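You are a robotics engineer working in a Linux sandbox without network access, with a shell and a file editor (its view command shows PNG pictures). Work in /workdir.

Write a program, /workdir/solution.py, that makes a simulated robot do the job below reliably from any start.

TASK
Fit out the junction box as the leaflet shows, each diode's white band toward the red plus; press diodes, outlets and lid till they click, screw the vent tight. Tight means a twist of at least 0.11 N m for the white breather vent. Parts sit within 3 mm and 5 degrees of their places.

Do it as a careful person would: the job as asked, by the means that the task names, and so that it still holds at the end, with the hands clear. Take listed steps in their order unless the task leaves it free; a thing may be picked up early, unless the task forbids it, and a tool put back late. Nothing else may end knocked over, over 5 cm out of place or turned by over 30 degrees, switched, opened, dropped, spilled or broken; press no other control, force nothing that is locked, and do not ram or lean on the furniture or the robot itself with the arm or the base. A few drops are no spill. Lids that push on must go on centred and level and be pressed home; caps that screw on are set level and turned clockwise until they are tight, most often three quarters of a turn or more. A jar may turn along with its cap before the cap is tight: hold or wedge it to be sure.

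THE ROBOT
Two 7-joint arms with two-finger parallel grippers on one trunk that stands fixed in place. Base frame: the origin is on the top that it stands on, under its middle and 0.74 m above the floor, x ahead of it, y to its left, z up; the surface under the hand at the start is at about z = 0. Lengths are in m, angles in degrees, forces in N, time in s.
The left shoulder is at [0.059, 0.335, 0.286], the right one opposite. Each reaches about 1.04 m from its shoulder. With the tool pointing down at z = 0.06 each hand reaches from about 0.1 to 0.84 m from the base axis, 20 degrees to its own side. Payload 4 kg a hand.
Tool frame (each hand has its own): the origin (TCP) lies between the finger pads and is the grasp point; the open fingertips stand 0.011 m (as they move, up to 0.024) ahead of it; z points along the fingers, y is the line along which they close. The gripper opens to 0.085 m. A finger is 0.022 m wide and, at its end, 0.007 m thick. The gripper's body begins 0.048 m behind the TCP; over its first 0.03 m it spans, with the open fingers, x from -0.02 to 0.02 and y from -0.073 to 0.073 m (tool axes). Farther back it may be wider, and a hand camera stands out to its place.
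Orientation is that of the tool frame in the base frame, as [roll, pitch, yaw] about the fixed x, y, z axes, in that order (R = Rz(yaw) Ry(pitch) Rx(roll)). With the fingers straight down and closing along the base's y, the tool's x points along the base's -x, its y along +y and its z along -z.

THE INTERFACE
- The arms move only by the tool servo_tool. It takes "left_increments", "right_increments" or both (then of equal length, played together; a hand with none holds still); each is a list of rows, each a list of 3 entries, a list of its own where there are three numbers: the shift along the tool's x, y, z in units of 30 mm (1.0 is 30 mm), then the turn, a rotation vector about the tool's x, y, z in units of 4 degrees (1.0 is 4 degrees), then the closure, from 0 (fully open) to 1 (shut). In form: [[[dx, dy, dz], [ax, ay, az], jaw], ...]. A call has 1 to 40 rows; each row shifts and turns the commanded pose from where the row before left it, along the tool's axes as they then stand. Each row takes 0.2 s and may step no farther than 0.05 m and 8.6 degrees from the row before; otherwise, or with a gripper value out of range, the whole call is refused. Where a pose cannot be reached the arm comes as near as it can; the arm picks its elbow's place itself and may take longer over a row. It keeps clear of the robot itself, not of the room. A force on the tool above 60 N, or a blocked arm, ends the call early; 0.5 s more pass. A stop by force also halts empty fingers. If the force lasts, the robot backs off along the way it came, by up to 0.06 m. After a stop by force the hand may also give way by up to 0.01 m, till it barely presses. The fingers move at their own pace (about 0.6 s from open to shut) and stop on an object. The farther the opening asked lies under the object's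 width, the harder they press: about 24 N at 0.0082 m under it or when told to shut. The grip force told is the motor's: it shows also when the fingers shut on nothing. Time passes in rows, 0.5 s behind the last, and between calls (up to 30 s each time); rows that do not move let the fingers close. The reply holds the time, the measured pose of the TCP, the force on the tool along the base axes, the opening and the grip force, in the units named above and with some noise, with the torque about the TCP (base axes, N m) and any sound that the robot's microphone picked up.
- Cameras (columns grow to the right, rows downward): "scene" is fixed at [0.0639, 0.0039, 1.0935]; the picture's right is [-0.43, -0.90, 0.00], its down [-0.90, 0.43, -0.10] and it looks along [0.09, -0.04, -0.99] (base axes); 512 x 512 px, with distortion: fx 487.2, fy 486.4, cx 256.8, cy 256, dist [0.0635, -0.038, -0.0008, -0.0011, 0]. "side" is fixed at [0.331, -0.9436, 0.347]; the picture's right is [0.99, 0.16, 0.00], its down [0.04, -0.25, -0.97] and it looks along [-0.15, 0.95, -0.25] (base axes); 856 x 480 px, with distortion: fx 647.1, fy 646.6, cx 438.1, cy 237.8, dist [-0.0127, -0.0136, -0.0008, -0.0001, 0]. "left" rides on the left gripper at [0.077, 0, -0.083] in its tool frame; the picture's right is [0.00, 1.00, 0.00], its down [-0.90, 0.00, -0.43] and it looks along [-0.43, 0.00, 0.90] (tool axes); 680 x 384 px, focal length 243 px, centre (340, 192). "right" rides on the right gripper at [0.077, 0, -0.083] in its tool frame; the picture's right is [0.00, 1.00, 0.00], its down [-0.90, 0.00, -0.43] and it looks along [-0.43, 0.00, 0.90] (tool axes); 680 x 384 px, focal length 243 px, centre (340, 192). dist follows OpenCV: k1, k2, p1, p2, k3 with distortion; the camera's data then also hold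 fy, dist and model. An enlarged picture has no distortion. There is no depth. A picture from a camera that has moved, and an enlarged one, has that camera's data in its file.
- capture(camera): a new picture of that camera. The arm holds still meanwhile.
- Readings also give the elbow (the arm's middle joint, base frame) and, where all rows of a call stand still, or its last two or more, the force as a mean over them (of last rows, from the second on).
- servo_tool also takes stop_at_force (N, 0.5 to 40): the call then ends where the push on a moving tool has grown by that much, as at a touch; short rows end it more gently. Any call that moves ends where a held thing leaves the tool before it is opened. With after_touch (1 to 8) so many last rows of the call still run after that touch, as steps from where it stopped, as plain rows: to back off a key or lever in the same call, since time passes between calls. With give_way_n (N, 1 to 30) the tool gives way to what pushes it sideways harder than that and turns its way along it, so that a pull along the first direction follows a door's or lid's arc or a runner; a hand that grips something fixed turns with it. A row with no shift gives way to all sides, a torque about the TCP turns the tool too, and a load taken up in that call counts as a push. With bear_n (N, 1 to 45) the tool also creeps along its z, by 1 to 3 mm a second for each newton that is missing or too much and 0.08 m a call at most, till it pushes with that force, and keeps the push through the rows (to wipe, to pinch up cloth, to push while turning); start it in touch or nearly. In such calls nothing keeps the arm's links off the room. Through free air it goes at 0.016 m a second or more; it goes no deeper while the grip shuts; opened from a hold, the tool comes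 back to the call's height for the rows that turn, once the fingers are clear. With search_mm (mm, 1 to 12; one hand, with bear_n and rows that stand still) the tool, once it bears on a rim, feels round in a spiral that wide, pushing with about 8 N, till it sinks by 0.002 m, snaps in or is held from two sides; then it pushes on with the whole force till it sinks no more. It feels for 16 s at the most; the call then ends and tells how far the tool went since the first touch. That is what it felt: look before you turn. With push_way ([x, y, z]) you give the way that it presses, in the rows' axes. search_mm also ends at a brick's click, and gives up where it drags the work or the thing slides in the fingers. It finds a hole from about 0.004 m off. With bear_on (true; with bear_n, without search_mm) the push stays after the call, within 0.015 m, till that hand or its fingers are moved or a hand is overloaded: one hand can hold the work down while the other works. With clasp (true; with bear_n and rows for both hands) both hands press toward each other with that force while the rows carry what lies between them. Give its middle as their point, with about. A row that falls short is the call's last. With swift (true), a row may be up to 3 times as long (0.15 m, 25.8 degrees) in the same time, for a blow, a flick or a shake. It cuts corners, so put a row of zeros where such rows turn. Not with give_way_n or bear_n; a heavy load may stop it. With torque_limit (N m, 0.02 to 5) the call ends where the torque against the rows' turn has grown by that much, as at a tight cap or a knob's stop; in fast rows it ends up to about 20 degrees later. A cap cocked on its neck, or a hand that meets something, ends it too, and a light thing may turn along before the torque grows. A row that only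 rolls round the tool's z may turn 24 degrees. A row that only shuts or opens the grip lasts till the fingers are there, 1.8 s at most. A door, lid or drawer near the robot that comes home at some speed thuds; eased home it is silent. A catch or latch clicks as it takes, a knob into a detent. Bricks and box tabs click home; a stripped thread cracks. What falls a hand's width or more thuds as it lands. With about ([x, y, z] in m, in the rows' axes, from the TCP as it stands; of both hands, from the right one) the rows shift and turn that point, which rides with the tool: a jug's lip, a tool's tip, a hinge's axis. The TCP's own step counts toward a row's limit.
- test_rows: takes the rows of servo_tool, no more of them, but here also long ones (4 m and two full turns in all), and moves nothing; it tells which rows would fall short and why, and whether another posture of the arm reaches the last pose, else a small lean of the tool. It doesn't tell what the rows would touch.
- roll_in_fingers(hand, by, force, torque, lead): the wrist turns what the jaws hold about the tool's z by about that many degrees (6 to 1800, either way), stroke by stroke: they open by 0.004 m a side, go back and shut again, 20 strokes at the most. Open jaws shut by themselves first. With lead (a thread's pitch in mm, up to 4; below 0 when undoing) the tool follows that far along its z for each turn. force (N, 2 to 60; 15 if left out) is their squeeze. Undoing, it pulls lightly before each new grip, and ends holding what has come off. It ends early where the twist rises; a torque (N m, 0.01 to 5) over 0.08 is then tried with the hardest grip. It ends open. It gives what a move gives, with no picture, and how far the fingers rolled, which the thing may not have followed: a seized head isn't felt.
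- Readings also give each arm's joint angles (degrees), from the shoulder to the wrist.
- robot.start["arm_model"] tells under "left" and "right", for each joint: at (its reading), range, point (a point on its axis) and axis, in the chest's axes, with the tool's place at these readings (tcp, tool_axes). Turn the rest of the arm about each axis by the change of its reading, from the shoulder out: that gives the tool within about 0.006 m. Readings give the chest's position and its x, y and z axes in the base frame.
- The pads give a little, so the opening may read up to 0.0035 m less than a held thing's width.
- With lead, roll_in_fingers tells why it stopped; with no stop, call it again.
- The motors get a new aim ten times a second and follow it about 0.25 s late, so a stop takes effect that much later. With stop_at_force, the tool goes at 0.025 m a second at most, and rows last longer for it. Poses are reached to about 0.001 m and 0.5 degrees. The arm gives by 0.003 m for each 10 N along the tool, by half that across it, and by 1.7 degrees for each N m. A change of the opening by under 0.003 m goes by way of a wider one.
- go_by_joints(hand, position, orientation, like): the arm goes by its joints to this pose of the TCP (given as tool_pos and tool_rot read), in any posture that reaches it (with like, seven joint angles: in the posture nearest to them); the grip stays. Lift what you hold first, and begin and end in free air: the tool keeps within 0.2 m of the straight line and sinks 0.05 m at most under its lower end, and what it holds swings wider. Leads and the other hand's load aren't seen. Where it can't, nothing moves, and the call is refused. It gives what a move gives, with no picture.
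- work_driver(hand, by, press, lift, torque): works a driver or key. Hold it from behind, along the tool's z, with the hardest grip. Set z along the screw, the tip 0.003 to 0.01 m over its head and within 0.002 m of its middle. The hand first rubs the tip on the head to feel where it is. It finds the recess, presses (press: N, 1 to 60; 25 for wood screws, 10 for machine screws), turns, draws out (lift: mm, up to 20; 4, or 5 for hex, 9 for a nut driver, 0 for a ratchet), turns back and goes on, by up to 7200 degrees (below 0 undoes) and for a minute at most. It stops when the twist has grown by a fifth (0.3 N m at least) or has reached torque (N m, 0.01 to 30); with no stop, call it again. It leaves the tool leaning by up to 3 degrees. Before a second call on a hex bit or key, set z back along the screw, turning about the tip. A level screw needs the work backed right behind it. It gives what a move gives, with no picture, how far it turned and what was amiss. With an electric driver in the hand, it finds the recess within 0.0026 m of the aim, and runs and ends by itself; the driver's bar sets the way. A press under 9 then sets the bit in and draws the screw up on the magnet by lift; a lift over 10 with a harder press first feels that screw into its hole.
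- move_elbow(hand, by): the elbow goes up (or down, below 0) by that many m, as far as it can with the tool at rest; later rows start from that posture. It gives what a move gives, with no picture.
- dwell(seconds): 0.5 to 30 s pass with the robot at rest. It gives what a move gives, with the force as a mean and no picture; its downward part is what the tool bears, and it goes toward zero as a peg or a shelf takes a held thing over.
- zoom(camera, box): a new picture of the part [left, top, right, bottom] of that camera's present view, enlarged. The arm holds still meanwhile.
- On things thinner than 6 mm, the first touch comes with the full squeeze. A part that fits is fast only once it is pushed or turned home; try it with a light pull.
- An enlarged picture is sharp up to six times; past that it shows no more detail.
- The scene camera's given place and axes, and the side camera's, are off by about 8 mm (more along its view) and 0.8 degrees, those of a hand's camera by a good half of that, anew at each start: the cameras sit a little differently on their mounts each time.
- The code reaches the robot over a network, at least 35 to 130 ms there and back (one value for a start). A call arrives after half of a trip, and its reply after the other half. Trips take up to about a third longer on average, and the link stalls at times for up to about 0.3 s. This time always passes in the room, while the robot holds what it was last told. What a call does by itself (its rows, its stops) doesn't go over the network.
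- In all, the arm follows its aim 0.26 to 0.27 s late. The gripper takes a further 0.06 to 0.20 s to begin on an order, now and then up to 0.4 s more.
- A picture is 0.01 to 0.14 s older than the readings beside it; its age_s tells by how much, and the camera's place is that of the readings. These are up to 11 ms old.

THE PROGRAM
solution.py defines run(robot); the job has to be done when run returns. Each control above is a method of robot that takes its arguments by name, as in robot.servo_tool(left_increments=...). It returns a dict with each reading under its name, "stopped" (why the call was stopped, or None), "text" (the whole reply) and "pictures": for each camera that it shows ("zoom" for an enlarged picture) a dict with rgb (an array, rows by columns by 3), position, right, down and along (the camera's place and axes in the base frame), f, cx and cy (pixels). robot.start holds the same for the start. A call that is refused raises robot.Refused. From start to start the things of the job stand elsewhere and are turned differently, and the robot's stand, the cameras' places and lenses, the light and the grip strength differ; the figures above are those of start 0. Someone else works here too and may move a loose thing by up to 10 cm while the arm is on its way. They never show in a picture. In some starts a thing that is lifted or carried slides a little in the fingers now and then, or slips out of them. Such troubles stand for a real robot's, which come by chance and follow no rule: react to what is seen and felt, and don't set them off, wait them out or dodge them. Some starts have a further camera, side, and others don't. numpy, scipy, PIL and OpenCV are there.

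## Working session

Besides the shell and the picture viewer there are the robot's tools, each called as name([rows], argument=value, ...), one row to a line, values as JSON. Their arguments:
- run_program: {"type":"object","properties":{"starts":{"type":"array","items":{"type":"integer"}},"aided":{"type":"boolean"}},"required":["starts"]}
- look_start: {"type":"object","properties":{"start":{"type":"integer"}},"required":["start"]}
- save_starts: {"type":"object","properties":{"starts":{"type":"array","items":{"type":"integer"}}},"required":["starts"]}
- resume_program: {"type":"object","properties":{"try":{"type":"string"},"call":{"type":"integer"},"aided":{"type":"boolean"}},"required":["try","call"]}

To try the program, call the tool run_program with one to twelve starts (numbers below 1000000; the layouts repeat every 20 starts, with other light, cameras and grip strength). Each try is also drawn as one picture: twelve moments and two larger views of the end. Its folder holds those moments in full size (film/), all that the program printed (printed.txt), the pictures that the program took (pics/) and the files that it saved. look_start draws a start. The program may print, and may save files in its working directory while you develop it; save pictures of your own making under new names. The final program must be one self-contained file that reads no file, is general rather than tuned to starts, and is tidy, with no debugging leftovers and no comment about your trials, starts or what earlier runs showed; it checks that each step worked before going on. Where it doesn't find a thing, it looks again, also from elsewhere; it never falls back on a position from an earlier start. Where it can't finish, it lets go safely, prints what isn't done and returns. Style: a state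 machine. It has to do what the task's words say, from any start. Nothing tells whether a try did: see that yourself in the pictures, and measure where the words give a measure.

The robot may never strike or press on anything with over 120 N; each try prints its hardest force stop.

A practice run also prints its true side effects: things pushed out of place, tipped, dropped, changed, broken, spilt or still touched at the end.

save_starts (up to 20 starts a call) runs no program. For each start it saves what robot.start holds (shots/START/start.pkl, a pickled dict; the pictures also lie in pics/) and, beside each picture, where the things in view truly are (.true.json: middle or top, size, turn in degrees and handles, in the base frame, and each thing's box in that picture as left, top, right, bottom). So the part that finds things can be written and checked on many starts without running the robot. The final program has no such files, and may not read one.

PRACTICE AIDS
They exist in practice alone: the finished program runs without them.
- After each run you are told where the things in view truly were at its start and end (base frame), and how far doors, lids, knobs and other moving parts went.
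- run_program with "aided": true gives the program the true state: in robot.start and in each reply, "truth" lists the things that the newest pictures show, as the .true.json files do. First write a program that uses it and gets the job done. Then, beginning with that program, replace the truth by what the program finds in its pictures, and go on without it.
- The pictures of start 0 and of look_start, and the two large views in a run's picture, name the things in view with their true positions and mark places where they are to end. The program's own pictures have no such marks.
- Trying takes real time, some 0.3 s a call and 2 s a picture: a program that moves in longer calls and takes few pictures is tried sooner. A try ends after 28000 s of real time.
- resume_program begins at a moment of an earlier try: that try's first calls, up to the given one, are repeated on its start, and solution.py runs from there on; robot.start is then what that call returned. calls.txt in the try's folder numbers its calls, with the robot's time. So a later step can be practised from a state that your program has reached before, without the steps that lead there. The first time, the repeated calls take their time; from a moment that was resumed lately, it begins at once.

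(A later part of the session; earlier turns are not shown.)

```bash
cd /workdir; cat src/70_job.py
```

```text
# ---------------------------------------------------------------- the job

IN_HAND = np.array([2, 0.3, 0.25, 0.7, 4, 1.5])
IN_NEST = np.array([1, 1, 0, 0, 0, 1])
IN_SEAT = np.array([0.5, 0.5, 0.2, 0.5, 0.5, 1])
TIGHT, THREAD = 0.16, 1.5    # the twist asked of the vent in N m, and its thread's pitch
SETBACKS_A_STEP = 24
COMPASS = np.array([frame(turn=heading * Z)[:3, 0] for heading in range(0, 360, 30)])
SEARCH_GRID = np.array(list(itertools.product((300, 140, 460), (0, -160, 160, -320, 320, -480, 480), [0.0])))


def stretch(arm, place):
    """How far a place is from where the arm works best."""
    return abs(np.linalg.norm((place - arm.shoulder)[:2]) - 430)


class State(Enum):
    SURVEY = auto()
    CALIBRATE = auto()
    FIND = auto()
    PICK = auto()
    NUDGE = auto()
    SET_DOWN = auto()
    CARRY = auto()
    INSERT = auto()
    PRESS = auto()
    SCREW = auto()
    CHECK = auto()
    RECOVER = auto()
    GIVE_UP = auto()
    FINISH = auto()
    DONE = auto()


AFTER_TROUBLE = {State.GIVE_UP: State.FINISH, State.FINISH: State.DONE}


class Job:
    """The state machine: each state is the method of its name, which returns the next state."""

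    def __init__(self, robot):
        self.robot = robot
        self.arms = [Arm(robot, name) for name in ("left", "right")]
        self.trunk = Shape(MAST + [rod("white", arm.shoulder[:2], 110, (0, 360)) for arm in self.arms], 100)
        self.steps = list(STEPS)
        self.fitted = []             # each fitted part's shape and seat
        self.setbacks = 0
        self.scene_mount = np.eye(4)
        self.first_scene = self.scene = self.bench = self.housing = None
        self.sighted = []            # where the scene's camera, uncorrected, has the housing, if it has it
        self.visited = []            # places looked at since the scene's picture was taken
        self.laid = []               # where parts were last set down
        self.last_seen = None        # where the part in work was seen or left
        self.maybe_in_box = False    # whether it may have fallen into the box
        self.clicked = False         # whether it has clicked in its seat
        self.failed = []             # tool poses at which a pick came to nothing
        self.drags = []              # shifts by which it was to be dragged
        self.part = self.clutter = self.grip = self.seat = None
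        self.held = None             # the part in the tool's frame

    def run(self):
        state = State.SURVEY
        while state is not State.DONE:
            try:
                state = getattr(self, state.name.lower())()
            except (Setback, self.robot.Refused, *FAILED_FIT) as trouble:
                print(f"{state.name.lower()}: {trouble}")
                self.setbacks += 1
                state = AFTER_TROUBLE.get(state, State.RECOVER)
            if self.setbacks >= SETBACKS_A_STEP and state in (State.RECOVER, State.FIND):
                state = State.GIVE_UP
        print("Not done: " + ", ".join(kind.name for kind, _ in self.steps) if self.steps else "All parts are fitted.")

    # ------------------------------------------------------------ what is known

    @property
    def kind(self):
        return self.steps[0][0]

    @property
    def box_middle(self):
        return apply(self.housing, 20 * Z)

    def assembly(self):
        """The housing and the fitted parts with their poses, once the housing's is known well."""
        if self.bench is None:
            return []
        return [(HOUSING.shape, self.housing)] + [(shape, self.housing @ seat) for shape, seat in self.fitted]

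    def room(self, tool, opening, clutter=None):
        """How much room the hand has at that pose."""
        points = apply(tool, hand_points(opening))
        low = points[points[:, 2] < max(70, points[:, 2].min() + 1)]
        rooms = [self.trunk.distance(points), 4 * low[:, 2]]
        if self.bench:
            rooms += [self.bench.room(points), distance_to(self.assembly(), low)]
        if clutter:
            rooms += [np.maximum(clutter.at(low), (low[:, 2] - 20) / 4)]
        return min(room.min() for room in rooms)

    def off_seat(self):
        """The held part's pose as seen from its seat."""
        return inverse(self.housing @ self.seat) @ self.arm.pose @ self.held

    def lies_flat(self):
        """Whether the part lies squarely on the bench."""
        return self.upward()[0] > 0.99 and apply(self.part, self.kind.shape.corners)[:, 2].min() < 1.5

    def stays_in_seat(self):
        """Whether the part lies in the way into its seat, and is not to be taken out again."""
        seat = self.housing @ frame(self.steps[0][1])
        seat = raised(seat, np.clip(self.part[2, 3] - seat[2, 3], 0, min(self.kind.inside, 5)))
        return ((self.clicked or self.kind is VENT or len(self.failed) < 2)
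                and any(alike(seat, pose, 1.5, 9) for pose in self.kind.twins(self.part)))

    def upward(self):
        """How nearly one of the part's steady sides is up, that side, and the twin pose for which it is."""
        return max(((pose[2, :3] @ up, up, pose) for pose in self.kind.twins(self.part) for up in self.kind.ups),
                   key=lambda option: round(option[0], 6))

    def holding(self):
        """Whether the fingers, told to shut on a part, still have something between them."""
        if self.held is not None:
            self.arm.open_to(0)
        return self.held is not None and self.arm.opening > 2

    def fingers_fit(self):
        """Whether the fingers stand as far apart as the grip has them."""
        return -4 < self.arm.opening - self.grip.width < 1.6

    def failures(self, arm, tool):
        """How often that arm has failed at poses much like this one."""
        poses = [pose for other, pose in self.failed if other is arm]
        return sum(alike(pose, tool, 60, 8) + 0.5 * alike(pose, tool, 60, 70) for pose in poses)

    # ------------------------------------------------------------ moving

    def travel(self, goal, height=CRUISE):
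        def room(tool):
            return self.bench.room(apply(tool, hand_points(WIDEST))).min() if self.bench else np.inf

        self.arm.travel(goal, height, room)

    def bring(self, pose):
        """Takes the held part to a pose, passing over the box."""
        top = max(apply(place, shape.corners)[:, 2].max() for shape, place in self.assembly())
        self.travel(pose @ inverse(self.held), top + 10 + apply(self.held, self.kind.shape.corners)[:, 2].max())

    def park(self):
        if not alike(self.arm.pose, self.arm.berth, 20, 180):
            self.travel(self.arm.berth, ALOFT)
            self.arm.raise_elbow()

    def use(self, arm):
        if arm is not self.arm:
            self.park()
            self.arm = arm

    def approach(self):
        """Brings the open fingers astride the part, looking at it on the way."""
        arm, grip = self.arm, self.grip
        arm.closure = 1 - grip.opening / WIDEST
        self.travel(backed_off(self.part @ grip.pose, 55))
        for distance in (20, 0):
            self.follow()
            if not arm.feel(backed_off(self.part @ grip.pose, distance), 5):
                if not alike(arm.pose, self.part @ grip.pose, 2, 5):
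                    raise Setback(f"the fingers meet something beside the {self.kind.name}")
                arm.rise(0.5)
        self.follow()

    def lift(self):
        """Lifts the gripped part a little; tells whether it came freely, with nothing fixed between the fingers."""
        arm, shift = self.arm, self.way_out()
        if np.linalg.norm(arm.read("moment")) > 0.35 or np.linalg.norm(arm.read("ft_force")[:2]) > 9:
            return False
        if shift.any() and self.lies_flat():
            arm.feel(frame(shift + 1.5 * Z) @ arm.pose, 3)
        return arm.glide(raised(arm.pose, 12), 5, stop_at_force=12)

    def let_go(self, opening=None):
        self.arm.open_to(opening or max(self.grip.width, self.arm.opening) + 8)
        self.last_seen = apply(self.arm.pose @ self.held, self.kind.middle)
        self.held = None
        self.arm.rise(25)

    # ------------------------------------------------------------ looking

    def viewpoints(self, arm, place, radius, height):
        """Two poses at that height that show all within radius of the place from different sides, or None."""
        options = []
        for side, heading in itertools.product(COMPASS, range(0, 360, 30)):
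            pose = hand_pose((0, 0, height), heading)
            pose[:2, 3] = (place + 0.65 * height * side - apply(pose, arm.lens.eye))[:2]
            joints = arm.posture(pose)
            in_view = arm.lens.contains(arm.lens.project(apply(inverse(pose), place + radius * COMPASS))).all()
            if in_view and joints is not None and not self.failures(arm, pose) and self.room(pose, WIDEST) > 25:
                hidden = hidden_by(self.assembly(), apply(pose, arm.lens.eye), place + 8 * COMPASS).mean()
                options.append((pose, side, arm.sign * joints[6], 600 * hidden + 5 * max(0.0, 110 - pose[0, 3])))
        pairs = []
        for first, second in itertools.permutations(options, 2):
            poses, sides, spins, costs = zip(first, second)
            if dot(*sides) < 0.8:
                turning = abs(spins[0] - arm.spin) + abs(spins[1] - spins[0])
                pairs.append((turning + 200 * dot(*sides) + sum(costs), poses))
        return min(pairs, key=lambda pair: pair[0])[1] if pairs else None

    def visit(self, place, radius):
        """Takes the handiest arm to each of two viewpoints of the place, yielding at each."""
        def effort(arm):
            return stretch(arm, place) + 100 * (arm is not self.arm)

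        for rise, arm in itertools.product((0, 35, 70), sorted(self.arms, key=effort)):
            poses = self.viewpoints(arm, place, radius, max(CRUISE, 2.1 * radius) + rise)
            if poses:
                self.use(arm)
                arm.closure = 0.0
                for pose in poses:
                    self.failed.append((arm, pose))
                    self.travel(pose)
                    self.failed.pop()
                    yield
                return

    def views(self, place, radius):
        """Pictures of all within radius of the place, from two sides."""
        return [self.arm.look(place, radius + 27, self.assembly()) for _ in self.visit(place, radius)]

    def scan(self, kind, place, anyhow=False):
        """Places where the thing may be, from a wide look around this one; those in the box first."""
        pictures = self.views(place, 105)
        if not pictures:
            return []
        sightings = locate(pictures, kind, kind.ups, place, 95)
        if anyhow:
            sightings += rummage(pictures, kind, place, 90, self.assembly())
        places = places_of(kind, sightings, 0.18 if anyhow else 0.25)[:4]
        if anyhow:
            places.sort(key=lambda found: any(np.abs(apply(inverse(self.housing), found)[:2]) > (55, 70)))
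        return places

    def is_new(self, place):
        """Whether no hand has looked there since the scene's picture was taken."""
        return all(np.linalg.norm(place - other) > 15 for other in self.visited)

    def leads(self):
        """Yields places where the part may be, looking ever harder."""
        kind = self.kind
        if self.maybe_in_box:
            yield from self.scan(kind, self.box_middle, anyhow=True)
        if self.last_seen is not None:
            yield self.last_seen
        if self.scene:
            yield from filter(self.is_new, comb(self.scene, kind, [Z]))
        self.park()
        self.scene, self.visited = overview(self.robot, self.scene_mount), []
        self.bench = Bench(self.scene, self.housing)
        yield from filter(self.is_new, comb(self.scene, kind, kind.ups))
        yield from filter(self.is_new, arrivals(self.first_scene, self.scene, self.housing, self.assembly())[:3])
        yield from self.scan(kind, self.box_middle, anyhow=True)
        for place in filter(self.bench.includes, SEARCH_GRID):
            yield from self.scan(kind, place, anyhow=self.setbacks >= SETBACKS_A_STEP // 2)
        yield from apply(self.housing, list(itertools.product((-28, 28), (-45, 0, 45), [20])))

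    def inspect(self, place, again=True):
        """Looks closely at a place; tells whether the part in work lies there."""
        kind = self.kind
        pictures = self.views(place, kind.radius + 18)
        if not pictures:
            return False
        merit, pose = next(iter(locate(pictures, kind, kind.ups, place, 30)), (0, None))
        if merit < 0.6:
            merit, pose = ranked([(merit - 0.1, pose), *rummage(pictures, kind, place, 30, self.assembly())])[0]
        if merit < 0.33:
            return False
        middle = apply(pose, kind.middle)
        if again and merit < 0.7 and np.linalg.norm((middle - place)[:2]) > 20:
            return self.inspect(middle, again=False)
        self.part, self.last_seen, self.clutter = pose, middle, None
        if apply(pose, kind.shape.corners)[:, 2].min() < 4:
            self.clutter = clutter_around(pictures, middle, self.assembly() + [(kind.shape, pose)])
        return True

    def glimpse(self, pose, slack, axes=None):
        """The part's pose from a close look at where it should be; None if it is not there."""
        picture = self.arm.look(apply(pose, self.kind.middle), self.kind.radius + 10, self.assembly())
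        pose = fit([picture], self.kind.shape, pose, slack, 2.5, axes)
        return pose if agreement(picture, self.kind.shape, pose) > 0.55 else None

    def follow(self):
        """Measures the lying part anew from where the hand is, unless the box is in the way."""
        eye = apply(self.arm.pose, self.arm.lens.eye)
        edges = apply(self.part, self.kind.shape.outline(apply(inverse(self.part), eye))[0])
        if hidden_by(self.assembly(), eye, edges).mean() < 0.35:
            self.part = self.sight(self.part, ON_BENCH)

    def sight(self, pose, slack, axes=None):
        pose = self.glimpse(pose, slack, axes)
        if pose is None:
            raise Setback(f"the {self.kind.name} is not where it should be")
        return pose

    def sits_at(self, seat):
        pose = self.glimpse(seat, IN_SEAT)
        return pose is not None and alike(pose, seat, 2, 4)

    def sight_in_hand(self, shift, turn):
        """Measures the part in the fingers anew, and that it has moved there by no more than this."""
        if not self.fingers_fit():
            raise Setback(f"the fingers do not hold the {self.kind.name}")
        tool, before = self.arm.pose, self.held
        self.held = inverse(tool) @ self.sight(tool @ before, IN_HAND, tool @ PADS)
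        slip = self.held @ inverse(before)
        if not (alike(PADS, slip @ PADS, shift, turn) and alike(before, self.held, shift + 0.8, turn)):
            raise Setback(f"the {self.kind.name} has slid in the fingers")
< truncated lines 317-356 >
...       continue
            for arm in self.arms:
                cost = grip.cost + scantness(self.kind, grip)
                cost += self.awkwardness(arm, tool) if cost < lowest else 0
                cost += self.tightness(grip) if cost < lowest else 0
                seat = self.seat_for(arm, grip) if cost < lowest and grip.next_up is None else None
                if cost < lowest and (seat is not None or grip.next_up is not None):
                    best, lowest = (arm, grip, seat), cost
        return best

    def choose_drag(self):
        """The part's top, and the stages of a level motion that squares it to the box and gains it most room."""
        edges = apply(self.part, self.kind.shape.points)
        top = edges[edges[:, 2] > edges[:, 2].max() - 2].mean(axis=0)
        around = np.vstack([edges[::5] + 12 * side for side in COMPASS])
        axis = min((inverse(self.housing) @ self.part)[:3, :3].T, key=lambda column: abs(column[2]))
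        turn = 45 - (np.degrees(np.arctan2(axis[1], axis[0])) + 45) % 90

        def stages(shift):
            return [frame(top + share * shift, share * turn * Z) @ frame(-top) for share in (0, 0.2, 0.5, 1)]

        def drawback(shift):
            caught = np.mean([distance_to(self.assembly(), apply(stage, edges)) < -1 for stage in stages(shift)])
            beside = apply(stages(shift)[-1], around)
            rooms = [distance_to(self.assembly(), beside), self.trunk.distance(beside) / 4]
            room = np.min(rooms + [self.clutter.at(beside)] if self.clutter else rooms, axis=0).clip(max=8).mean()
            repeats = sum(shift @ other > 300 for other in self.drags)
            return 1000 * caught - 5 * room + 8 * repeats + np.linalg.norm(top + shift - self.box_middle) / 5

        self.drags.append(min(22 * COMPASS @ self.housing[:3, :3].T, key=drawback))
        return top, stages(self.drags[-1])

    def choose_touch(self, top, stages):
        """The arm, and the pose of its shut fingers on the part's top, that have room through these stages."""
        options = []
        for heading, offset in itertools.product(range(0, 360, 30), square(0, 2, 3).reshape(-1, 3)):
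            tool = hand_pose(top + offset + fingertip(0) * Z, heading_of(self.housing) + heading)
            room = min(self.room(stage @ tool, 0) for stage in stages)
            for arm in self.arms if room > 0.8 else []:
                awkward = max(self.awkwardness(arm, stage @ tool) for stage in (stages[0], stages[-1]))
                options.append((squeeze(room) + offset @ offset + awkward, arm, tool))
        cost, arm, tool = min(options, key=lambda option: option[0], default=(np.inf, None, None))
        if cost == np.inf:
            self.setbacks += SETBACKS_A_STEP // 4
            raise Setback(f"the fingers cannot get at the {self.kind.name}")
        return arm, tool

    def suits(self, arm, tool, opening):
        """Whether the arm can work at that pose over bare bench."""
        return (arm.posture(tool) is not None and arm.posture(raised(tool, 70)) is not None
                and not self.failures(arm, tool) and self.room(tool, opening, self.bench.gaps) > 3.5)

    def choose_spot(self, up):
        """A pose on bare bench where the held part can be left with that axis up, and be taken again."""
        arm, kind = self.arm, self.kind
        places = np.array(list(itertools.product(range(160, 460, 15), range(-330, 331, 15), [0])), float)
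        costs = [np.linalg.norm(place - arm.pose[:3, 3]) / 10 + stretch(arm, place) / 5 for place in places]
        costs -= np.minimum(self.bench.gaps.at(places), kind.radius + 40)
        costs += sum(1000 * (np.linalg.norm(places - other, axis=1) < 2 * kind.radius + 30) for other in self.laid)
        steady = max(kind.ups, key=lambda axis: axis @ up)
        next_grips = [grip for grip in grips(kind, steady, [0], [0]) if grip.cost == 0]
        for place in places[np.argsort(costs)]:
            options = []
            for heading in range(0, 360, 15):
                spot, settled = (frame(place, heading * Z) @ kind.resting(axis) for axis in (up, steady))
                tool = spot @ inverse(self.held)
                if (self.bench.gaps.at(apply(spot, kind.shape.corners)).min() > 6
                        and self.suits(arm, tool, self.grip.opening)
                        and any(self.suits(taker, settled @ grip.pose, grip.opening)
                                for taker in self.arms for grip in next_grips)):
                    joints = arm.posture(tool)
                    options.append((abs(arm.sign * joints[6] - arm.spin) + abs(joints[4]), heading, spot))
            if options:
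                return min(options)[2]
        raise Setback("there is no room to set the part down")

    def way_out(self):
        """The least level shift after which the part can be lifted without catching on the box."""
        column = np.vstack([apply(raised(self.part, lift), self.kind.shape.points[::3]) for lift in range(2, 40, 6)])

        def cost(shift):
            return np.linalg.norm(shift) + squeeze(distance_to(self.assembly(), column + shift).min())

        shifts = [-length * self.housing[:3, 0] for length in range(0, 30, 3)]
        return min(shifts, key=cost)

    # ------------------------------------------------------------ the states

    def survey(self):
        """Takes both arms out of the scene camera's view, and finds roughly where the housing is."""
        for arm in self.arms:
            self.use(arm)
        self.park()
        self.scene_mount[:] = np.eye(4)
        self.first_scene = self.scene = overview(self.robot, self.scene_mount)
        self.sighted = [place - HOUSING.middle for place in comb(self.scene, HOUSING, [Z])[:1]]
        scanned = (place for cell in SEARCH_GRID for place in self.scan(HOUSING, cell))
        place = next(itertools.chain(self.sighted, scanned), None)
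        if place is None:
            self.setbacks += SETBACKS_A_STEP // 2
            raise Setback("the housing is not to be seen")
        self.housing = frame(place * (1, 1, 0))
        return State.CALIBRATE

    def calibrate(self):
        """Finds how each camera sits on its mount, from several views of the empty housing."""
        rough = self.housing[:3, 3]
        for arm in self.arms:
            self.use(arm)
            pictures, poses = [], []
            for spin, aside, height in ((-80, 0, 110), (-80, 90, 210), (80, -90, 210), (80, 0, 110)):
                self.travel(hand_pose(rough + height * Z, arm.bearing(rough) + 180 + spin) @ frame((-30, aside, 0)))
                picture = arm.look(rough + 20 * Z, 110)
                for _, pose in locate([picture], HOUSING, [Z], rough, 45)[:1]:
                    pictures.append(picture)
                    poses.append(fit_at_any_depth(picture, HOUSING.shape, levelled(pose)))
            if len(pictures) < 3:
                raise Setback("the hand's camera does not find the housing")
            self.housing = fit_mount(pictures, HOUSING.shape, poses)
            if min(agreement(picture, HOUSING.shape, self.housing) for picture in pictures) < 0.55:
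                raise Setback("the views of the housing disagree")
        for place in self.sighted:
            self.scene_mount[:] = inverse(self.scene.given) @ frame(self.housing[:3, 3] - place) @ self.scene.given
        self.bench = Bench(self.scene, self.housing)
        return State.FIND

    def find(self):
        """Follows the leads till the hand's camera has the next part."""
        for place in self.leads():
            if self.bench.includes(place):
                found = self.inspect(place)
                self.visited.append(place)
                if found:
                    self.maybe_in_box = False
                    return State.PICK
        self.setbacks += SETBACKS_A_STEP // 2
        raise Setback(f"no {self.kind.name} is to be seen")

    def pick(self):
        """Grips the part, and lifts it unless it lies in its seat already."""
        choice = self.choose_grip() if len(self.failed) < 4 + 2 * len(self.drags) else None
        if choice is None:
            return State.NUDGE
        arm, self.grip, self.seat = choice
        grip, stays = self.grip, self.stays_in_seat()
        self.failed.append((arm, self.part @ grip.pose))
        self.use(arm)
        self.approach()
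        arm.open_to(0)
        self.held = inverse(arm.pose) @ self.part
        self.held[1, 3] -= (self.held @ grip.pose @ PADS)[1, 3]
        if not (self.fingers_fit() and (stays or self.lift())):
            self.let_go(grip.opening)
            raise Setback(f"the {self.kind.name} does not come up in the fingers as it should")
        if stays:
            return State.INSERT
        self.sight_in_hand(4, 12)
        self.setbacks -= len(self.drags)
        self.failed, self.drags, self.clicked = [], [], False
        return State.CARRY if grip.next_up is None else State.SET_DOWN

    def nudge(self):
        """Drags a part that cannot be gripped toward more room, by a light push on its top."""
        top, stages = self.choose_drag()
        arm, tool = self.choose_touch(top, stages)
        self.setbacks += 1
        self.use(arm)
        arm.closure = 1.0
        self.travel(raised(tool, 30))
        if arm.feel(raised(tool, 4), 5) and not arm.feel(raised(tool, -8), 1):
            arm.bear(4, 6)
            arm.glide(stages[-1] @ arm.pose, 2, stop_at_force=8)
            self.last_seen = apply(stages[-2], self.last_seen)
        arm.rise(45)
        return State.FIND

    def set_down(self):
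        """Stands the part on bare bench, turned as the grip allows, to take it anew."""
        arm = self.arm
        spot = self.choose_spot(Z if self.grip.next_up is None else self.grip.next_up)
        self.setbacks += 1
        self.failed.append((arm, spot @ inverse(self.held)))
        self.bring(raised(spot, 30))
        self.failed.pop()
        seen = self.glimpse(arm.pose @ self.held, IN_HAND, arm.pose @ PADS)
        if seen is not None:
            self.held = inverse(arm.pose) @ seen
        if arm.feel(raised(spot @ inverse(self.held), 4), 5):
            arm.feel(raised(spot @ inverse(self.held), -4), 1)
        self.let_go()
        self.laid = self.laid[-1:] + [self.last_seen]
        return State.FIND

    def carry(self):
        """Brings the part just over its seat, measuring both with the same camera."""
        arm, kind = self.arm, self.kind
        self.bring(raised(self.housing @ self.seat, max(kind.entry + 10, RIM + 10 - self.seat[2, 3])))
        self.sight_in_hand(1.2, 5)
        picture = arm.look(self.box_middle, 85, self.assembly()[1:] + [(kind.shape, arm.pose @ self.held)])
        self.housing = fit([picture], HOUSING.shape, self.housing, IN_NEST, 1.5)
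        for tolerance in (0.4, 0.5, 0.6, 0.7):
            arm.feel(raised(self.housing @ self.seat @ inverse(self.held), kind.entry + 2.5), 5)
            if np.hypot(*self.off_seat()[:2, 3]) < tolerance:
                break
        return State.INSERT

    def insert(self):
        """Lowers the part till it touches, and feels for the way in if it does not sink."""
        arm, kind = self.arm, self.kind
        arm.heard = ""
        arm.feel(raised(arm.pose, kind.halt - self.off_seat()[2, 3] - 2), 1.5)
        arm.bear(6, 6)
        for force in (10, 12, 14):
            if arm.heard_click or self.off_seat()[2, 3] < kind.inside:
                break
            arm.bear(force, 5, search_mm=3)
            arm.bear(force - 2, 8)
        if self.off_seat()[2, 3] > kind.inside and not arm.heard_click:
            self.maybe_in_box = True
            raise Setback(f"the {kind.name} does not go in")
        if kind is VENT:
            return State.SCREW
        self.let_go()
        self.clicked |= arm.heard_click
        return State.PRESS if kind.clicks and not self.clicked else State.CHECK

    def press(self):
        """Presses on the part's top with the shut fingers till it clicks."""
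        arm, kind = self.arm, self.kind
        top = hand_pose(apply(self.housing @ self.seat, (kind.top + fingertip(0)) * Z), heading_of(arm.pose @ DOWN))
        arm.open_to(0)
        if arm.opening > 3:
            arm.open_to(60)
            raise Setback(f"the {kind.name} stands out of its seat")
        arm.feel(raised(top, arm.pose[2, 3] - top[2, 3]), 5)
        arm.feel(raised(top, -3), 2)
        for force in (22, 32, 42):
            arm.bear(force, 10)
            if arm.heard_click:
                break
        self.clicked = arm.heard_click or arm.pose[2, 3] - top[2, 3] < 0.5
        arm.rise(15)
        arm.open_to(60)
        if not self.clicked:
            raise Setback(f"the {kind.name} does not click")
        return State.CHECK

    def screw(self):
        """Turns the vent clockwise till its twist has risen."""
        arm = self.arm
        for _ in range(3):
            arm.reading = self.robot.roll_in_fingers(hand=arm.name, by=900, force=15, torque=TIGHT, lead=THREAD)
            if arm.reading["stopped"]:
                break
        reason = arm.reading["stopped"] or "the twist does not rise"
        self.let_go()
        if "rose to the torque" not in reason:
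            raise Setback(f"the vent is not tight: {reason}")
        return State.CHECK

    def check(self):
        """Looks whether the part sits in its seat, if need be from several sides."""
        seat = self.housing @ self.seat
        views = itertools.chain([None], self.visit(apply(seat, self.kind.middle), self.kind.radius))
        if not any(self.sits_at(seat) for _ in views):
            raise Setback(f"the {self.kind.name} does not sit in its seat")
        self.fitted.append((self.steps.pop(0)[0].shape, self.seat))
        self.setbacks, self.last_seen, self.clicked, self.failed, self.drags = 0, None, False, [], []
        return State.FIND if self.steps else State.FINISH

    def recover(self):
        """Backs off, and sets down what is still held; a part that is gone is sought anew."""
        arm = self.arm
        if self.bench is None:
            return State.SURVEY
        if self.holding():
            arm.rise(20)
            return State.SET_DOWN
        if self.held is not None:
            self.maybe_in_box = np.linalg.norm(arm.pose[:3, 3] - self.box_middle) < 250
            self.held = self.scene = self.last_seen = None
        arm.rise(max(0.0, CRUISE - arm.pose[2, 3]))
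        return State.FIND

    def give_up(self):
        """Leaves what is held on bare bench."""
        if self.holding():
            self.set_down()
        return State.FINISH

    def finish(self):
        """Lowers what may still be held till it touches, and takes the hand away."""
        if self.holding():
            self.arm.feel(raised(self.arm.pose, -self.arm.pose[2, 3]), 5)
            self.let_go()
        self.arm.rise(max(0.0, CRUISE - self.arm.pose[2, 3]))
        self.park()
        return State.DONE


def run(robot):
    Job(robot).run()
```

```bash
cd /workdir; cat src/00_head.py src/20_parts.py src/50_bench.py src/60_grip.py
```

```text
"""Fits out the junction box: four terminal blocks, three diodes, two cable outlets, the lid and the vent.

The class Job is the state machine. After SURVEY and CALIBRATE each part in turn goes through

    FIND -> PICK -> CARRY -> INSERT -> PRESS or SCREW -> CHECK

A part that lies badly goes by way of NUDGE or SET_DOWN and is found anew. A state whose check fails
leads to RECOVER, and after too many setbacks to GIVE_UP. FINISH leaves the hands empty and clear.

Things are found by their colours, and measured by laying the edges of simple models on the pictures.
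Lengths are in mm, angles in degrees and forces in N; poses are 4 x 4 matrices.
"""
import itertools
import re
from dataclasses import dataclass, field
from enum import Enum, auto
from functools import lru_cache

import cv2
import numpy as np
from scipy import ndimage
from scipy.optimize import least_squares
from scipy.spatial.transform import Rotation
# ---------------------------------------------------------------- the parts

BOTH = (1, -1)
FLOOR, RIM = 10.0, 36.0      # the housing's floor and rim over the bench
ROW, PITCH = 6.0, 26.0       # the row of terminals in the housing


def about(middle, length):
    return middle - length / 2, middle + length / 2


def print_on(height):
    return height, height + 0.02


def housing_shape():
    """The housing in its nest: x points away from the notches, y toward the red plus."""
    ink, wall, front = print_on(FLOOR + 0.3), (6, RIM), (-50, -47)
    prisms = [box("red", about(37, 14.4), about(52, 4.4), ink),
              box("red", about(37, 4.4), about(52, 14.4), ink),
              box("blue", about(37, 4.4), about(-52, 14.4), ink),
              box("nest", 132, 168, (0, 5.6), 0.5),
              box("black", 100, 132, (6, FLOOR), 0.5),
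              box("black", (47, 50), 132, wall, 0.5),
              box("black", front, 132, (6, 16), 0.5)]
    prisms += [box("black", front, y, wall, 0.5) for y in ((-66, -45.4), (-32.6, 30.6), (47.4, 66))]
    for y in (PITCH, 0, -PITCH):
        prisms += [box("white", about(37, 1.15), about(y, 20.4), ink),
                   box("white", about(37, 10.4), (y + 3.8, y + 6.15), ink),
                   Prism("white", [(31.65, y - 5.25), (42.35, y - 5.25), (37, y + 4.2)], ink)]
    for side in BOTH:
        prisms += [box("black", 100, (side * 63, side * 66), wall, 0.5),
                   box("nest", (side * 50.6, side * 58.6), 106, (5, 16), 0.5),
                   box("nest", 80, (side * 66.6, side * 74.6), (5, 16), 0.5)]
        prisms += [rod("black", (ROW + side * 13, k * PITCH), 5, (9, 16.5), fillet=1)
                   for k in (-1.5, -0.5, 0.5, 1.5)]
    return Shape(prisms, 1.5)


def block_shape():
    prisms = [box("cream", 39.9, 17.9, print_on(-0.02)), box("ivory", 40, 18, (0, 6)), box("brass", 40, 18, (6, 10))]
    for side in BOTH:
        prisms += [rod("hole", (side * 13, 0), 5.5, print_on(10)),
                   rod("hole", (0, side * 5), 3.4, print_on(10))]
    return Shape(prisms)


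def diode_shape():
    """The white band is at +y."""
    return Shape([box("black", 14, (-11.5, 6.3), (7, 19), 0.8), box("white", 14, (6.3, 11.5), (7, 19), 0.8)]
                 + [rod("steel", (0, side * 8), 3, (0, 7), fillet=0.6) for side in BOTH], 0.7)


def outlet_shape(colour, web, tip):
    """The origin is under the groove that takes the wall; the copper strip points along x."""
    axis = (0, 10)
    return Shape([box(colour, (1.8, 4.9), 22, (0, 20), 0.2), box(colour, (-4.9, -1.8), 22, (0, 20), 0.2),
                  box(colour, 9, web, (0, 20)), box("copper", (4.9, 38), 7.8, (4.2, 5.4)),
                  rod("black", axis, 15.3, (-13.4, -4.9), 0, 1), rod(colour, axis, 17.8, (-27.2, -13.4), 0, 1.5),
                  rod("black", axis, tip, (-40, -27.2), 0, 1.5)])


def lid_shape():
    prisms = [box("black", 100, 132, (6, 9.5), 0.8), box("black", 93, 125, (0, 6)),
              rod("black", (0, 0), 23.4, (9, 21.5), fillet=0.3), rod("hole", (0, 0), 11, print_on(21.5))]
    prisms += [box("black", about(8 * k, 3.4), (side * 13.4, side * 50), (9, 22), 0.6)
               for k in range(-2, 3) for side in BOTH]
    return Shape(prisms, 2.0)


def vent_shape():
    return Shape([rod("white", (0, 0), 21.7, (7, 18.8), fillet=0.8), rod("steel", (0, 0), 10, (0, 7), fillet=0.8),
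                  rod("grey", (0, 0), 12, print_on(18.8))])


@dataclass
class Span:
    """A line through a part along which the fingers can close on it."""
    centre: tuple
    axis: np.ndarray
    width: float
    fits_in: bool = False    # whether the fingers have room at the part's seat


@dataclass(eq=False)
class Kind:
    """A sort of thing. Its origin is at its bottom when it is upright."""
    name: str
    shape: Shape
    period: float            # the turn about z after which it is the same again
    ups: list                # which of its axes may point up when it lies on the bench
    spans: list = field(default_factory=list)
    shelf: float = 0.0       # to fit it, the fingertips stay this far over its bottom
    entry: float = 0.0       # how far over its seat it stops when it misses the way in
    inside: float = 0.0      # how far over its seat it stops at most when it has found the way in
    clicks: bool = False
    halt: float = 0.0        # how far over its seat the fingers have to let it go
    tilt: float = 0.0        # from what tilt it settles by itself when it is turned over

    def __post_init__(self):
        low, high = self.shape.corners.min(axis=0), self.shape.corners.max(axis=0)
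        self.middle, self.top = (low + high) / 2, high[2]
        self.bounds = np.array(list(itertools.product(*zip(low, high), [1]))).T
        self.symmetries = np.array([frame(turn=heading * Z) for heading in np.arange(0, 360, self.period)])
        self.radius = np.linalg.norm(self.shape.corners - self.middle, axis=1).max()

    def twins(self, pose):
        """The poses in which it is the same as in this one."""
        return pose @ self.symmetries

    def apart(self, pose, other):
        """How far its corners are in one pose from those in the other."""
        return np.linalg.norm((self.twins(pose) - other) @ self.bounds, axis=1).mean(axis=1).min()

    def resting(self, up):
        """Its pose on the bench, with that axis up and its middle over the origin."""
        pose = upturned(up)
        return frame((*-apply(pose, self.middle)[:2], -(self.shape.corners @ up).min())) @ pose


def outlet(colour, web, tip):
    nut = (-20.3, 0, 10)
    spans = [Span((0, 0, 19), Y, 22, True), Span(nut, Y, 17.8), Span(nut, Z, 17.8), Span((-1, 0, 6), X, 78)]
    return Kind(f"{colour} outlet", outlet_shape(colour, web, tip), 360, [Z, Y, -Y, -Z], spans,
                shelf=12, entry=20, inside=14, clicks=True, halt=9, tilt=26)


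HOUSING = Kind("housing", housing_shape(), 360, [Z])
BLOCK = Kind("terminal block", block_shape(), 180, [Z, Y, X, -Z],
             [Span((0, 0, 5), X, 40, True), Span((0, 0, 5), Y, 18), Span((0, 0, 5), Z, 10)],
             shelf=2, entry=6.5, inside=3)
DIODE = Kind("diode", diode_shape(), 360, [Z, X, -X, Y, -Y, -Z],
             [Span((0, 0, 13), X, 14, True), Span((0, 0, 13), Y, 23), Span((0, 0, 9.5), Z, 19)],
             shelf=9, entry=7, inside=4, clicks=True)
RED_OUTLET, BLUE_OUTLET = outlet("red", 16, 13.3), outlet("blue", 12, 10)
LID = Kind("lid", lid_shape(), 180, [Z], [Span((0, 0, 18.5), X, 23.4, True)],
           shelf=11.5, entry=6, inside=3, clicks=True)
VENT = Kind("vent", vent_shape(), 15, [Z, X, -Z],
            [Span((0, 0, 13), frame(turn=a * Z)[:3, 0], 21.7, True) for a in range(0, 180, 30)],
            shelf=9, entry=7, inside=5.5)

# The leaflet's steps in their order: each part and its seat in the housing.
STEPS = ([(BLOCK, (ROW, k * PITCH, FLOOR)) for k in (1.5, 0.5, -0.5, -1.5)]
         + [(DIODE, (ROW, k * PITCH, FLOOR + 3)) for k in (1, 0, -1)]
         + [(RED_OUTLET, (-48.5, 39, 16)), (BLUE_OUTLET, (-48.5, -39, 16)),
            (LID, (0, 0, RIM - 6)), (VENT, (0, 0, 45.7))])
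# ---------------------------------------------------------------- the bench and what stands on it

DISTRICTS = [(x, y) for y in (0, -350, 350) for x in (125, 465)]
DISTRICT_RADIUS = 180
WORK_AREA, BACK = 480, 290   # how far around the housing parts are sought, and how far behind it a hand may go
MAST = [rod("grey", (0, 0), 110, (0, 50)), rod("grey", (0, 0), 90, (0, 900)), box("grey", (0, 75), 70, (75, 115))]


def overview(robot, mount):
    """The scene camera's whole view, pieced together from enlarged pictures."""
    whole = dict(robot.start["pictures"]["scene"])
    size = np.array(np.shape(whole["rgb"])[1::-1])
    whole.update({key: 3 * whole[key] for key in ("f", "cx", "cy")}, rgb=np.zeros((*3 * size[::-1], 3), np.uint8))
    for corner in itertools.product((0, 0.325, 0.65), repeat=2):
        window = np.r_[size * corner, size * corner + 0.35 * size].round().astype(int).tolist()
        tile = robot.zoom(camera="scene", box=window)["pictures"]["zoom"]
        scale = whole["f"] / tile["f"]
        shift = [whole[key] - 0.5 - scale * (tile[key] - 0.5) for key in ("cx", "cy")]
        cv2.warpAffine(np.asarray(tile["rgb"], np.uint8), np.c_[scale * np.eye(2), shift], (3 * size).tolist(),
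                       whole["rgb"], borderMode=cv2.BORDER_TRANSPARENT)
    return Picture(whole, mount)


def places_of(kind, sightings, least):
    """The distinct places of the sightings with at least that merit, the best first."""
    places = []
    for merit, pose in ranked(sightings):
        place = apply(pose, kind.middle)
        if merit > least and all(np.linalg.norm(place - other) > 20 for other in places):
            places.append(place)
    return places


def comb(picture, kind, ups):
    """Places all over the bench where the thing may be, the best first."""
    sightings = [locate([picture], kind, ups, centre, DISTRICT_RADIUS) for centre in DISTRICTS]
    return places_of(kind, itertools.chain(*sightings), 0.25)


def arrivals(before, after, housing, known):
    """Places where the later picture shows something new, other than the known shapes; nearest the housing first."""
    centre = apply(housing, 8 * Z)
    old, new = (Patch(picture, centre, WORK_AREA, 2) for picture in (before, after))
    change = new.tints - old.tints
    change = (change - cv2.blur(change, (70, 70))) / COLOUR_MARGIN
    changed = (dot(change, change) > 4) & (new.maps["bench"] < 0.3) & new.seen
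    changed[changed] = ~hidden_by(known, after.eye, new.points[changed])
    labels, count = ndimage.label(ndimage.binary_opening(changed, iterations=2))
    places = [new.points[labels == label].mean(axis=0) for label in range(1, count + 1)]
    return sorted(places, key=lambda place: np.linalg.norm(place - centre))


class Chart:
    """A quantity over the cells of a patch."""

    def __init__(self, patch, values):
        self.patch, self.values = patch, values

    def at(self, points):
        cells = (points - self.patch.centre) / self.patch.cell + self.patch.half
        return ndimage.map_coordinates(self.values, [cells[..., 1], cells[..., 0]], order=1, mode="nearest")


def gaps(patch, free):
    """A chart of how far it is to the nearest cell that is not free; below zero within those."""
    return Chart(patch, patch.cell * (ndimage.distance_transform_edt(free) - ndimage.distance_transform_edt(~free)))


class Bench:
    """Where the bench is bare, and how high things may rise from it behind and beside the work."""

    def __init__(self, picture, housing):
        patch = Patch(picture, housing[:3, 3], 700, 3)
        bare = patch.maps["bench"] > 0.3
        regions = ndimage.label(ndimage.binary_opening(bare))[0]
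        self.gaps = gaps(patch, (regions > 0) & (np.bincount(regions.ravel())[regions] > 800))
        big = ndimage.distance_transform_edt(self.gaps.values > -90) * patch.cell < 92
        offsets = patch.points - patch.centre
        behind, outlying = offsets[..., 0], np.linalg.norm(offsets, axis=-1) > WORK_AREA
        leaflets = -1.5 * self.gaps.values * (big & (behind > 0))
        fixtures = 130 * (outlying & (behind > -100) & (self.gaps.values < -10))
        self.heights = Chart(patch, np.max([leaflets, fixtures, 1000 * (behind > BACK)], axis=0))

    def includes(self, place):
        """Whether a place lies in the work area, and not in one of the big things."""
        place = place * (1, 1, 0)
        return np.linalg.norm(place - self.gaps.patch.centre) < WORK_AREA + 40 and self.room(place[None])[0] > 0

    def room(self, points):
        """How far points are from the big things."""
        heights = self.heights.at(points)
        return np.where(heights > 1, 0.55 * (points[:, 2] - heights), np.inf)


def clutter_around(pictures, centre, known):
    """Gaps to whatever covers the bench near the centre, other than the known shapes."""
    free = False
    for picture in pictures:
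        patch = Patch(picture, (centre[0], centre[1], 4), 70, 0.7)
        covered = np.any([~patch.paint(shape, pose, patch.half)["bench"] for shape, pose in known], axis=0)
        free = free | (patch.maps["bench"] > 0.1) | ndimage.binary_dilation(covered, iterations=3)
    return gaps(patch, ~ndimage.binary_opening(~free, iterations=3))
# ---------------------------------------------------------------- ways to hold a part

RISES = (0, 2, 4, 6, 8, 10, 13, 16)      # by how much the fingertips may stay higher than they could go
SLIDES = np.arange(-15, 16, 2.5)         # and how far beside the middle of a span
GAPS = {6: 0, 3: 3, 1.5: 25}             # what each gap between the open fingers and the part costs


@dataclass
class Grip:
    """A way to hold a part, and what for."""
    pose: np.ndarray         # the tool in the part's frame
    width: float
    opening: float
    cost: float
    next_up: object = None   # the part's axis that points up when it is set down; None if it goes to its seat


def grip_pose(kind, span, ups, floor, lean, flip, rise, slide):
    """The tool astride the span, its fingertips floor over the part's bottom whichever of the ups points up."""
    pose = np.eye(4)
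    pose[:3, :3] = np.column_stack([np.cross(ups[0], flip * span.axis), flip * span.axis, -ups[0]])
    tip = span.centre + slide * pose[:3, 0]
    pose = pose @ frame(turn=lean * Y)
    tip += 7 * pose[:3, 2]
    for up in ups:
        tip += up * max(0.0, (kind.shape.corners @ up).min() + floor + 11 * abs(pose[:3, 0] @ up) - tip @ up)
    pose[:3, 3] = tip + rise * ups[0] - fingertip(span.width) * pose[:3, 2]
    return pose


def uses(kind, span, up):
    """Yields what a span serves for while that axis is up: the next axis up, the hand's lean, its flip, a cost."""
    for flip in BOTH:
        for lean in (0, 12, -12, 24, -24, 34, -34, 46, -46):
            if up[2] > 0 and span.fits_in and abs(lean) < 40:
                yield None, lean, flip, abs(lean)
            yield up, lean, flip, 50 + abs(lean) / 2
        for lean in (-40, 50):
            next_up = np.round(np.cross(flip * span.axis, up) * np.sign(lean), 6)
            if next_up[2] > up[2] and any(np.allclose(next_up, steady) for steady in kind.ups):
                yield unit(next_up + np.tan(np.radians(kind.tilt)) * up), lean * (1 - kind.tilt / 90), flip, 0


def grips(kind, up, rises=RISES, slides=SLIDES):
    """All ways to take a part that lies with that axis up, the best first."""
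    ways = []
    for span in kind.spans:
        if abs(span.axis @ up) > 0.01:
            continue
        for (next_up, lean, flip, cost), rise, slide in itertools.product(uses(kind, span, up), rises, slides):
            if next_up is not up and (rise > 5 or abs(slide) > 10):
                continue         # so scant a hold serves only to move the part
            if kind is VENT and next_up is None and (lean or slide):
                continue         # the vent is screwed in about the tool's own axis
            ups = [up] if next_up is None or next_up is up else [up, next_up]
            pose = grip_pose(kind, span, ups, kind.shelf if next_up is None else 2.2, lean, flip, rise, slide)
            cost += rise * min(rise, 6) + 0.4 * slide ** 2
            ways += [Grip(pose, span.width, min(WIDEST, span.width + 2 * gap), cost + extra, next_up)
                     for gap, extra in GAPS.items()]
    return sorted(ways, key=lambda grip: grip.cost)


@lru_cache(maxsize=None)
def hand_points(opening):
    hand = Shape(fingers(opening) + HAND_BODY, 4.0)
    return np.vstack([hand.points, hand.corners])


@lru_cache(maxsize=None)
def tip_corners(opening):
    corners = np.vstack([link.corners for link in fingers(opening)])
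    return corners[corners[:, 2] > fingertip(opening) - 10]


def scantness(kind, grip):
    """What it costs that the pads meet the part near their edges; too much if the hand meets it elsewhere."""
    across, along = np.mgrid[-10:11, 1:24].reshape(2, -1)
    margins, overlaps = np.minimum(along, 11 - np.abs(across)), []
    for side in BOTH:
        pad = np.c_[across, np.full(len(along), side * (grip.width / 2 - 0.2)), fingertip(grip.width) - along]
        overlaps.append(margins[kind.shape.distance(apply(grip.pose, pad)) < 0].max(initial=0))
    if not min(overlaps) or kind.shape.distance(apply(grip.pose, hand_points(grip.width + 3))).min() < 0.9:
        return np.inf
    return 12 * max(0, 4 - min(overlaps)) ** 2


def squeeze(room):
    """What it costs to work with so little room."""
    return 10 * max(0.0, 3.5 - room) ** 2
```

```bash
cd /workdir/dev; cat tr.sh; cat watch.py; for r in 54 71 74 78; do echo == $r; grep -n -B12 -A3 -E "lid is not where|does not sit" ../runs/025_start$r/printed.txt | cut -c1-220; done
```

```text
#!/bin/bash
# compact trace: only lines with contact, stop texts, and notes
grep -vE "^ #[0-9]+ [0-9.]+  [lr] (\{'stop_at_force': [0-9.]+\})? \[.*w [0-9.]+ [0-9.]+ $" "$1/trace.txt" | sed -E "s/ M \[[^]]*\]//; s/(left|right)_mean force: \[[^]]*\]( \| )?//g; s/, .push_way.: \[[^]]*\]//; s/\{'//g; s/'//g; s/, / /g; s/\(right hand\)|\(left hand\)//; s/stop_at_force/saf/" | cut -c1-${2:-210}
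_fit, _locate, _rummage = fit, locate, rummage
def _err(a, b): d = inverse(b) @ a; return np.r_[d[:3, 3], turn_of(d)]
_KINDS = (HOUSING, BLOCK, DIODE, RED_OUTLET, BLUE_OUTLET, LID, VENT)
RESUME = None
def watched(robot, cls=None):
    global fit, locate, rummage
    R = Tap(robot); depth = [0]
    def fit(pictures, shape, pose, *a, **k):
        q = _fit(pictures, shape, pose, *a, **k)
        if not depth[0] and R.tag != 'calibrate':
            name = ([k.name for k in _KINDS if k.shape is shape]+['other'])[0]
            R.log[-1].setdefault('fits', []).append((name, q)); R.log[-1]['camera'] = pictures[-1].camera
            R.say('   fit', name, _err(q, pose), agreement(pictures[-1], shape, q))
        return q
    def locate(pictures, kind, *a, **k):
        depth[0] += 1; r = _locate(pictures, kind, *a, **k); depth[0] -= 1
        if len(pictures) > 1:
            R.say('   locate', kind.name, [(round(float(m), 2), p[:3, 3].round(1).tolist(), p[2, :3].round(2).tolist()) for m, p in r[:2]])
            for d, p in zip(R.log[-len(pictures):], pictures):
                d['camera'] = p.camera; d['place'] = a[1]
                if r: d.setdefault('fits', []).append((kind.name, r[0][1]))
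        return r
    def rummage(pictures, kind, *a, **k):
        depth[0] += 1; r = _rummage(pictures, kind, *a, **k); depth[0] -= 1
        R.say('   rummage #%d' % R.n, kind.name, round(a[1]), [(round(float(m), 2), apply(p, kind.middle).round().tolist(), p[2, :3].round(2).tolist()) for m, p in r[:2]])
        for d, p in zip(R.log[-len(pictures):], pictures):
            d['camera'] = p.camera; d['place'] = a[0]; d['rum'] = (kind.name, a[0], a[1], r[:1])
            if r: d['fits'] = [(kind.name, r[0][1])]
        return r
    job = (cls or Job)(R); R.snaps = {}
    def wrap(name):
        f = getattr(job, name)
        def g():
            R.tag = name; R.say('==', name.upper(), job.kind.name if job.steps else '', 'call', R.n, 'cpu %.0f' % _tm.process_time())
            R.snaps[R.n] = _pk.loads(_pk.dumps(dict(state=name, done=len(job.fitted), seats=[s for _, s in job.fitted], arm=job.arm.name, grip=job.grip and vars(job.grip),
                arms=[(a.mount, a.lens.given, a.closure) for a in job.arms], **{k: getattr(job, k) for k in ('housing', 'held', 'seat', 'part', 'last_seen', 'scene_mount')})))
            try: return f()
            except Exception as e: R.say('!! SETBACK', e, '' if isinstance(e, Setback) else __import__('traceback').format_exc()); raise
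            finally:
                if name == 'nudge': R.say('   drag', job.drags[-1])
                if name == 'pick' and job.grip: R.say('   grip', job.arm.name, job.grip.width, job.grip.opening, job.grip.cost, job.grip.next_up)
        setattr(job, name, g)
    for s in State:
        if s is not State.DONE: wrap(s.name.lower())
    off = job.off_seat; last = [0]
    def off_seat():
        o = off()
        if last[0] != R.n: R.say('   off', _err(o, np.eye(4))); last[0] = R.n
        return o
    job.off_seat = off_seat
    return R, job
def run(robot):
    R, job = watched(robot)
    try: job.run()
    finally: R.save(); _pk.dump(R.snaps, open('snaps.pkl', 'wb'))
== 54
1:carry: the lid is not where it should be
2-All parts are fitted.
3-real 1023 s, 278 MB
== 71
1-pick: the diode is not where it should be
2:carry: the lid is not where it should be
3-All parts are fitted.
4-real 1251 s, 375 MB
== 74
1-pick: the terminal block is not where it should be
2:check: the diode does not sit in its seat
3-All parts are fitted.
4-real 1213 s, 393 MB
== 78
1-carry: stopped in row 8 (right hand): the held thing left the tool; the commanded pose is now the measured one
2-set_down: stopped in row 25 (right hand): the held thing left the tool; the commanded pose is now the measured one
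3-set_down: stopped in row 16 (right hand): the held thing left the tool; the commanded pose is now the measured one
4:carry: the lid is not where it should be
5-carry: stopped in row 7 (right hand): the held thing left the tool; the commanded pose is now the measured one
6-carry: the vent has slid in the fingers
7-All parts are fitted.
```

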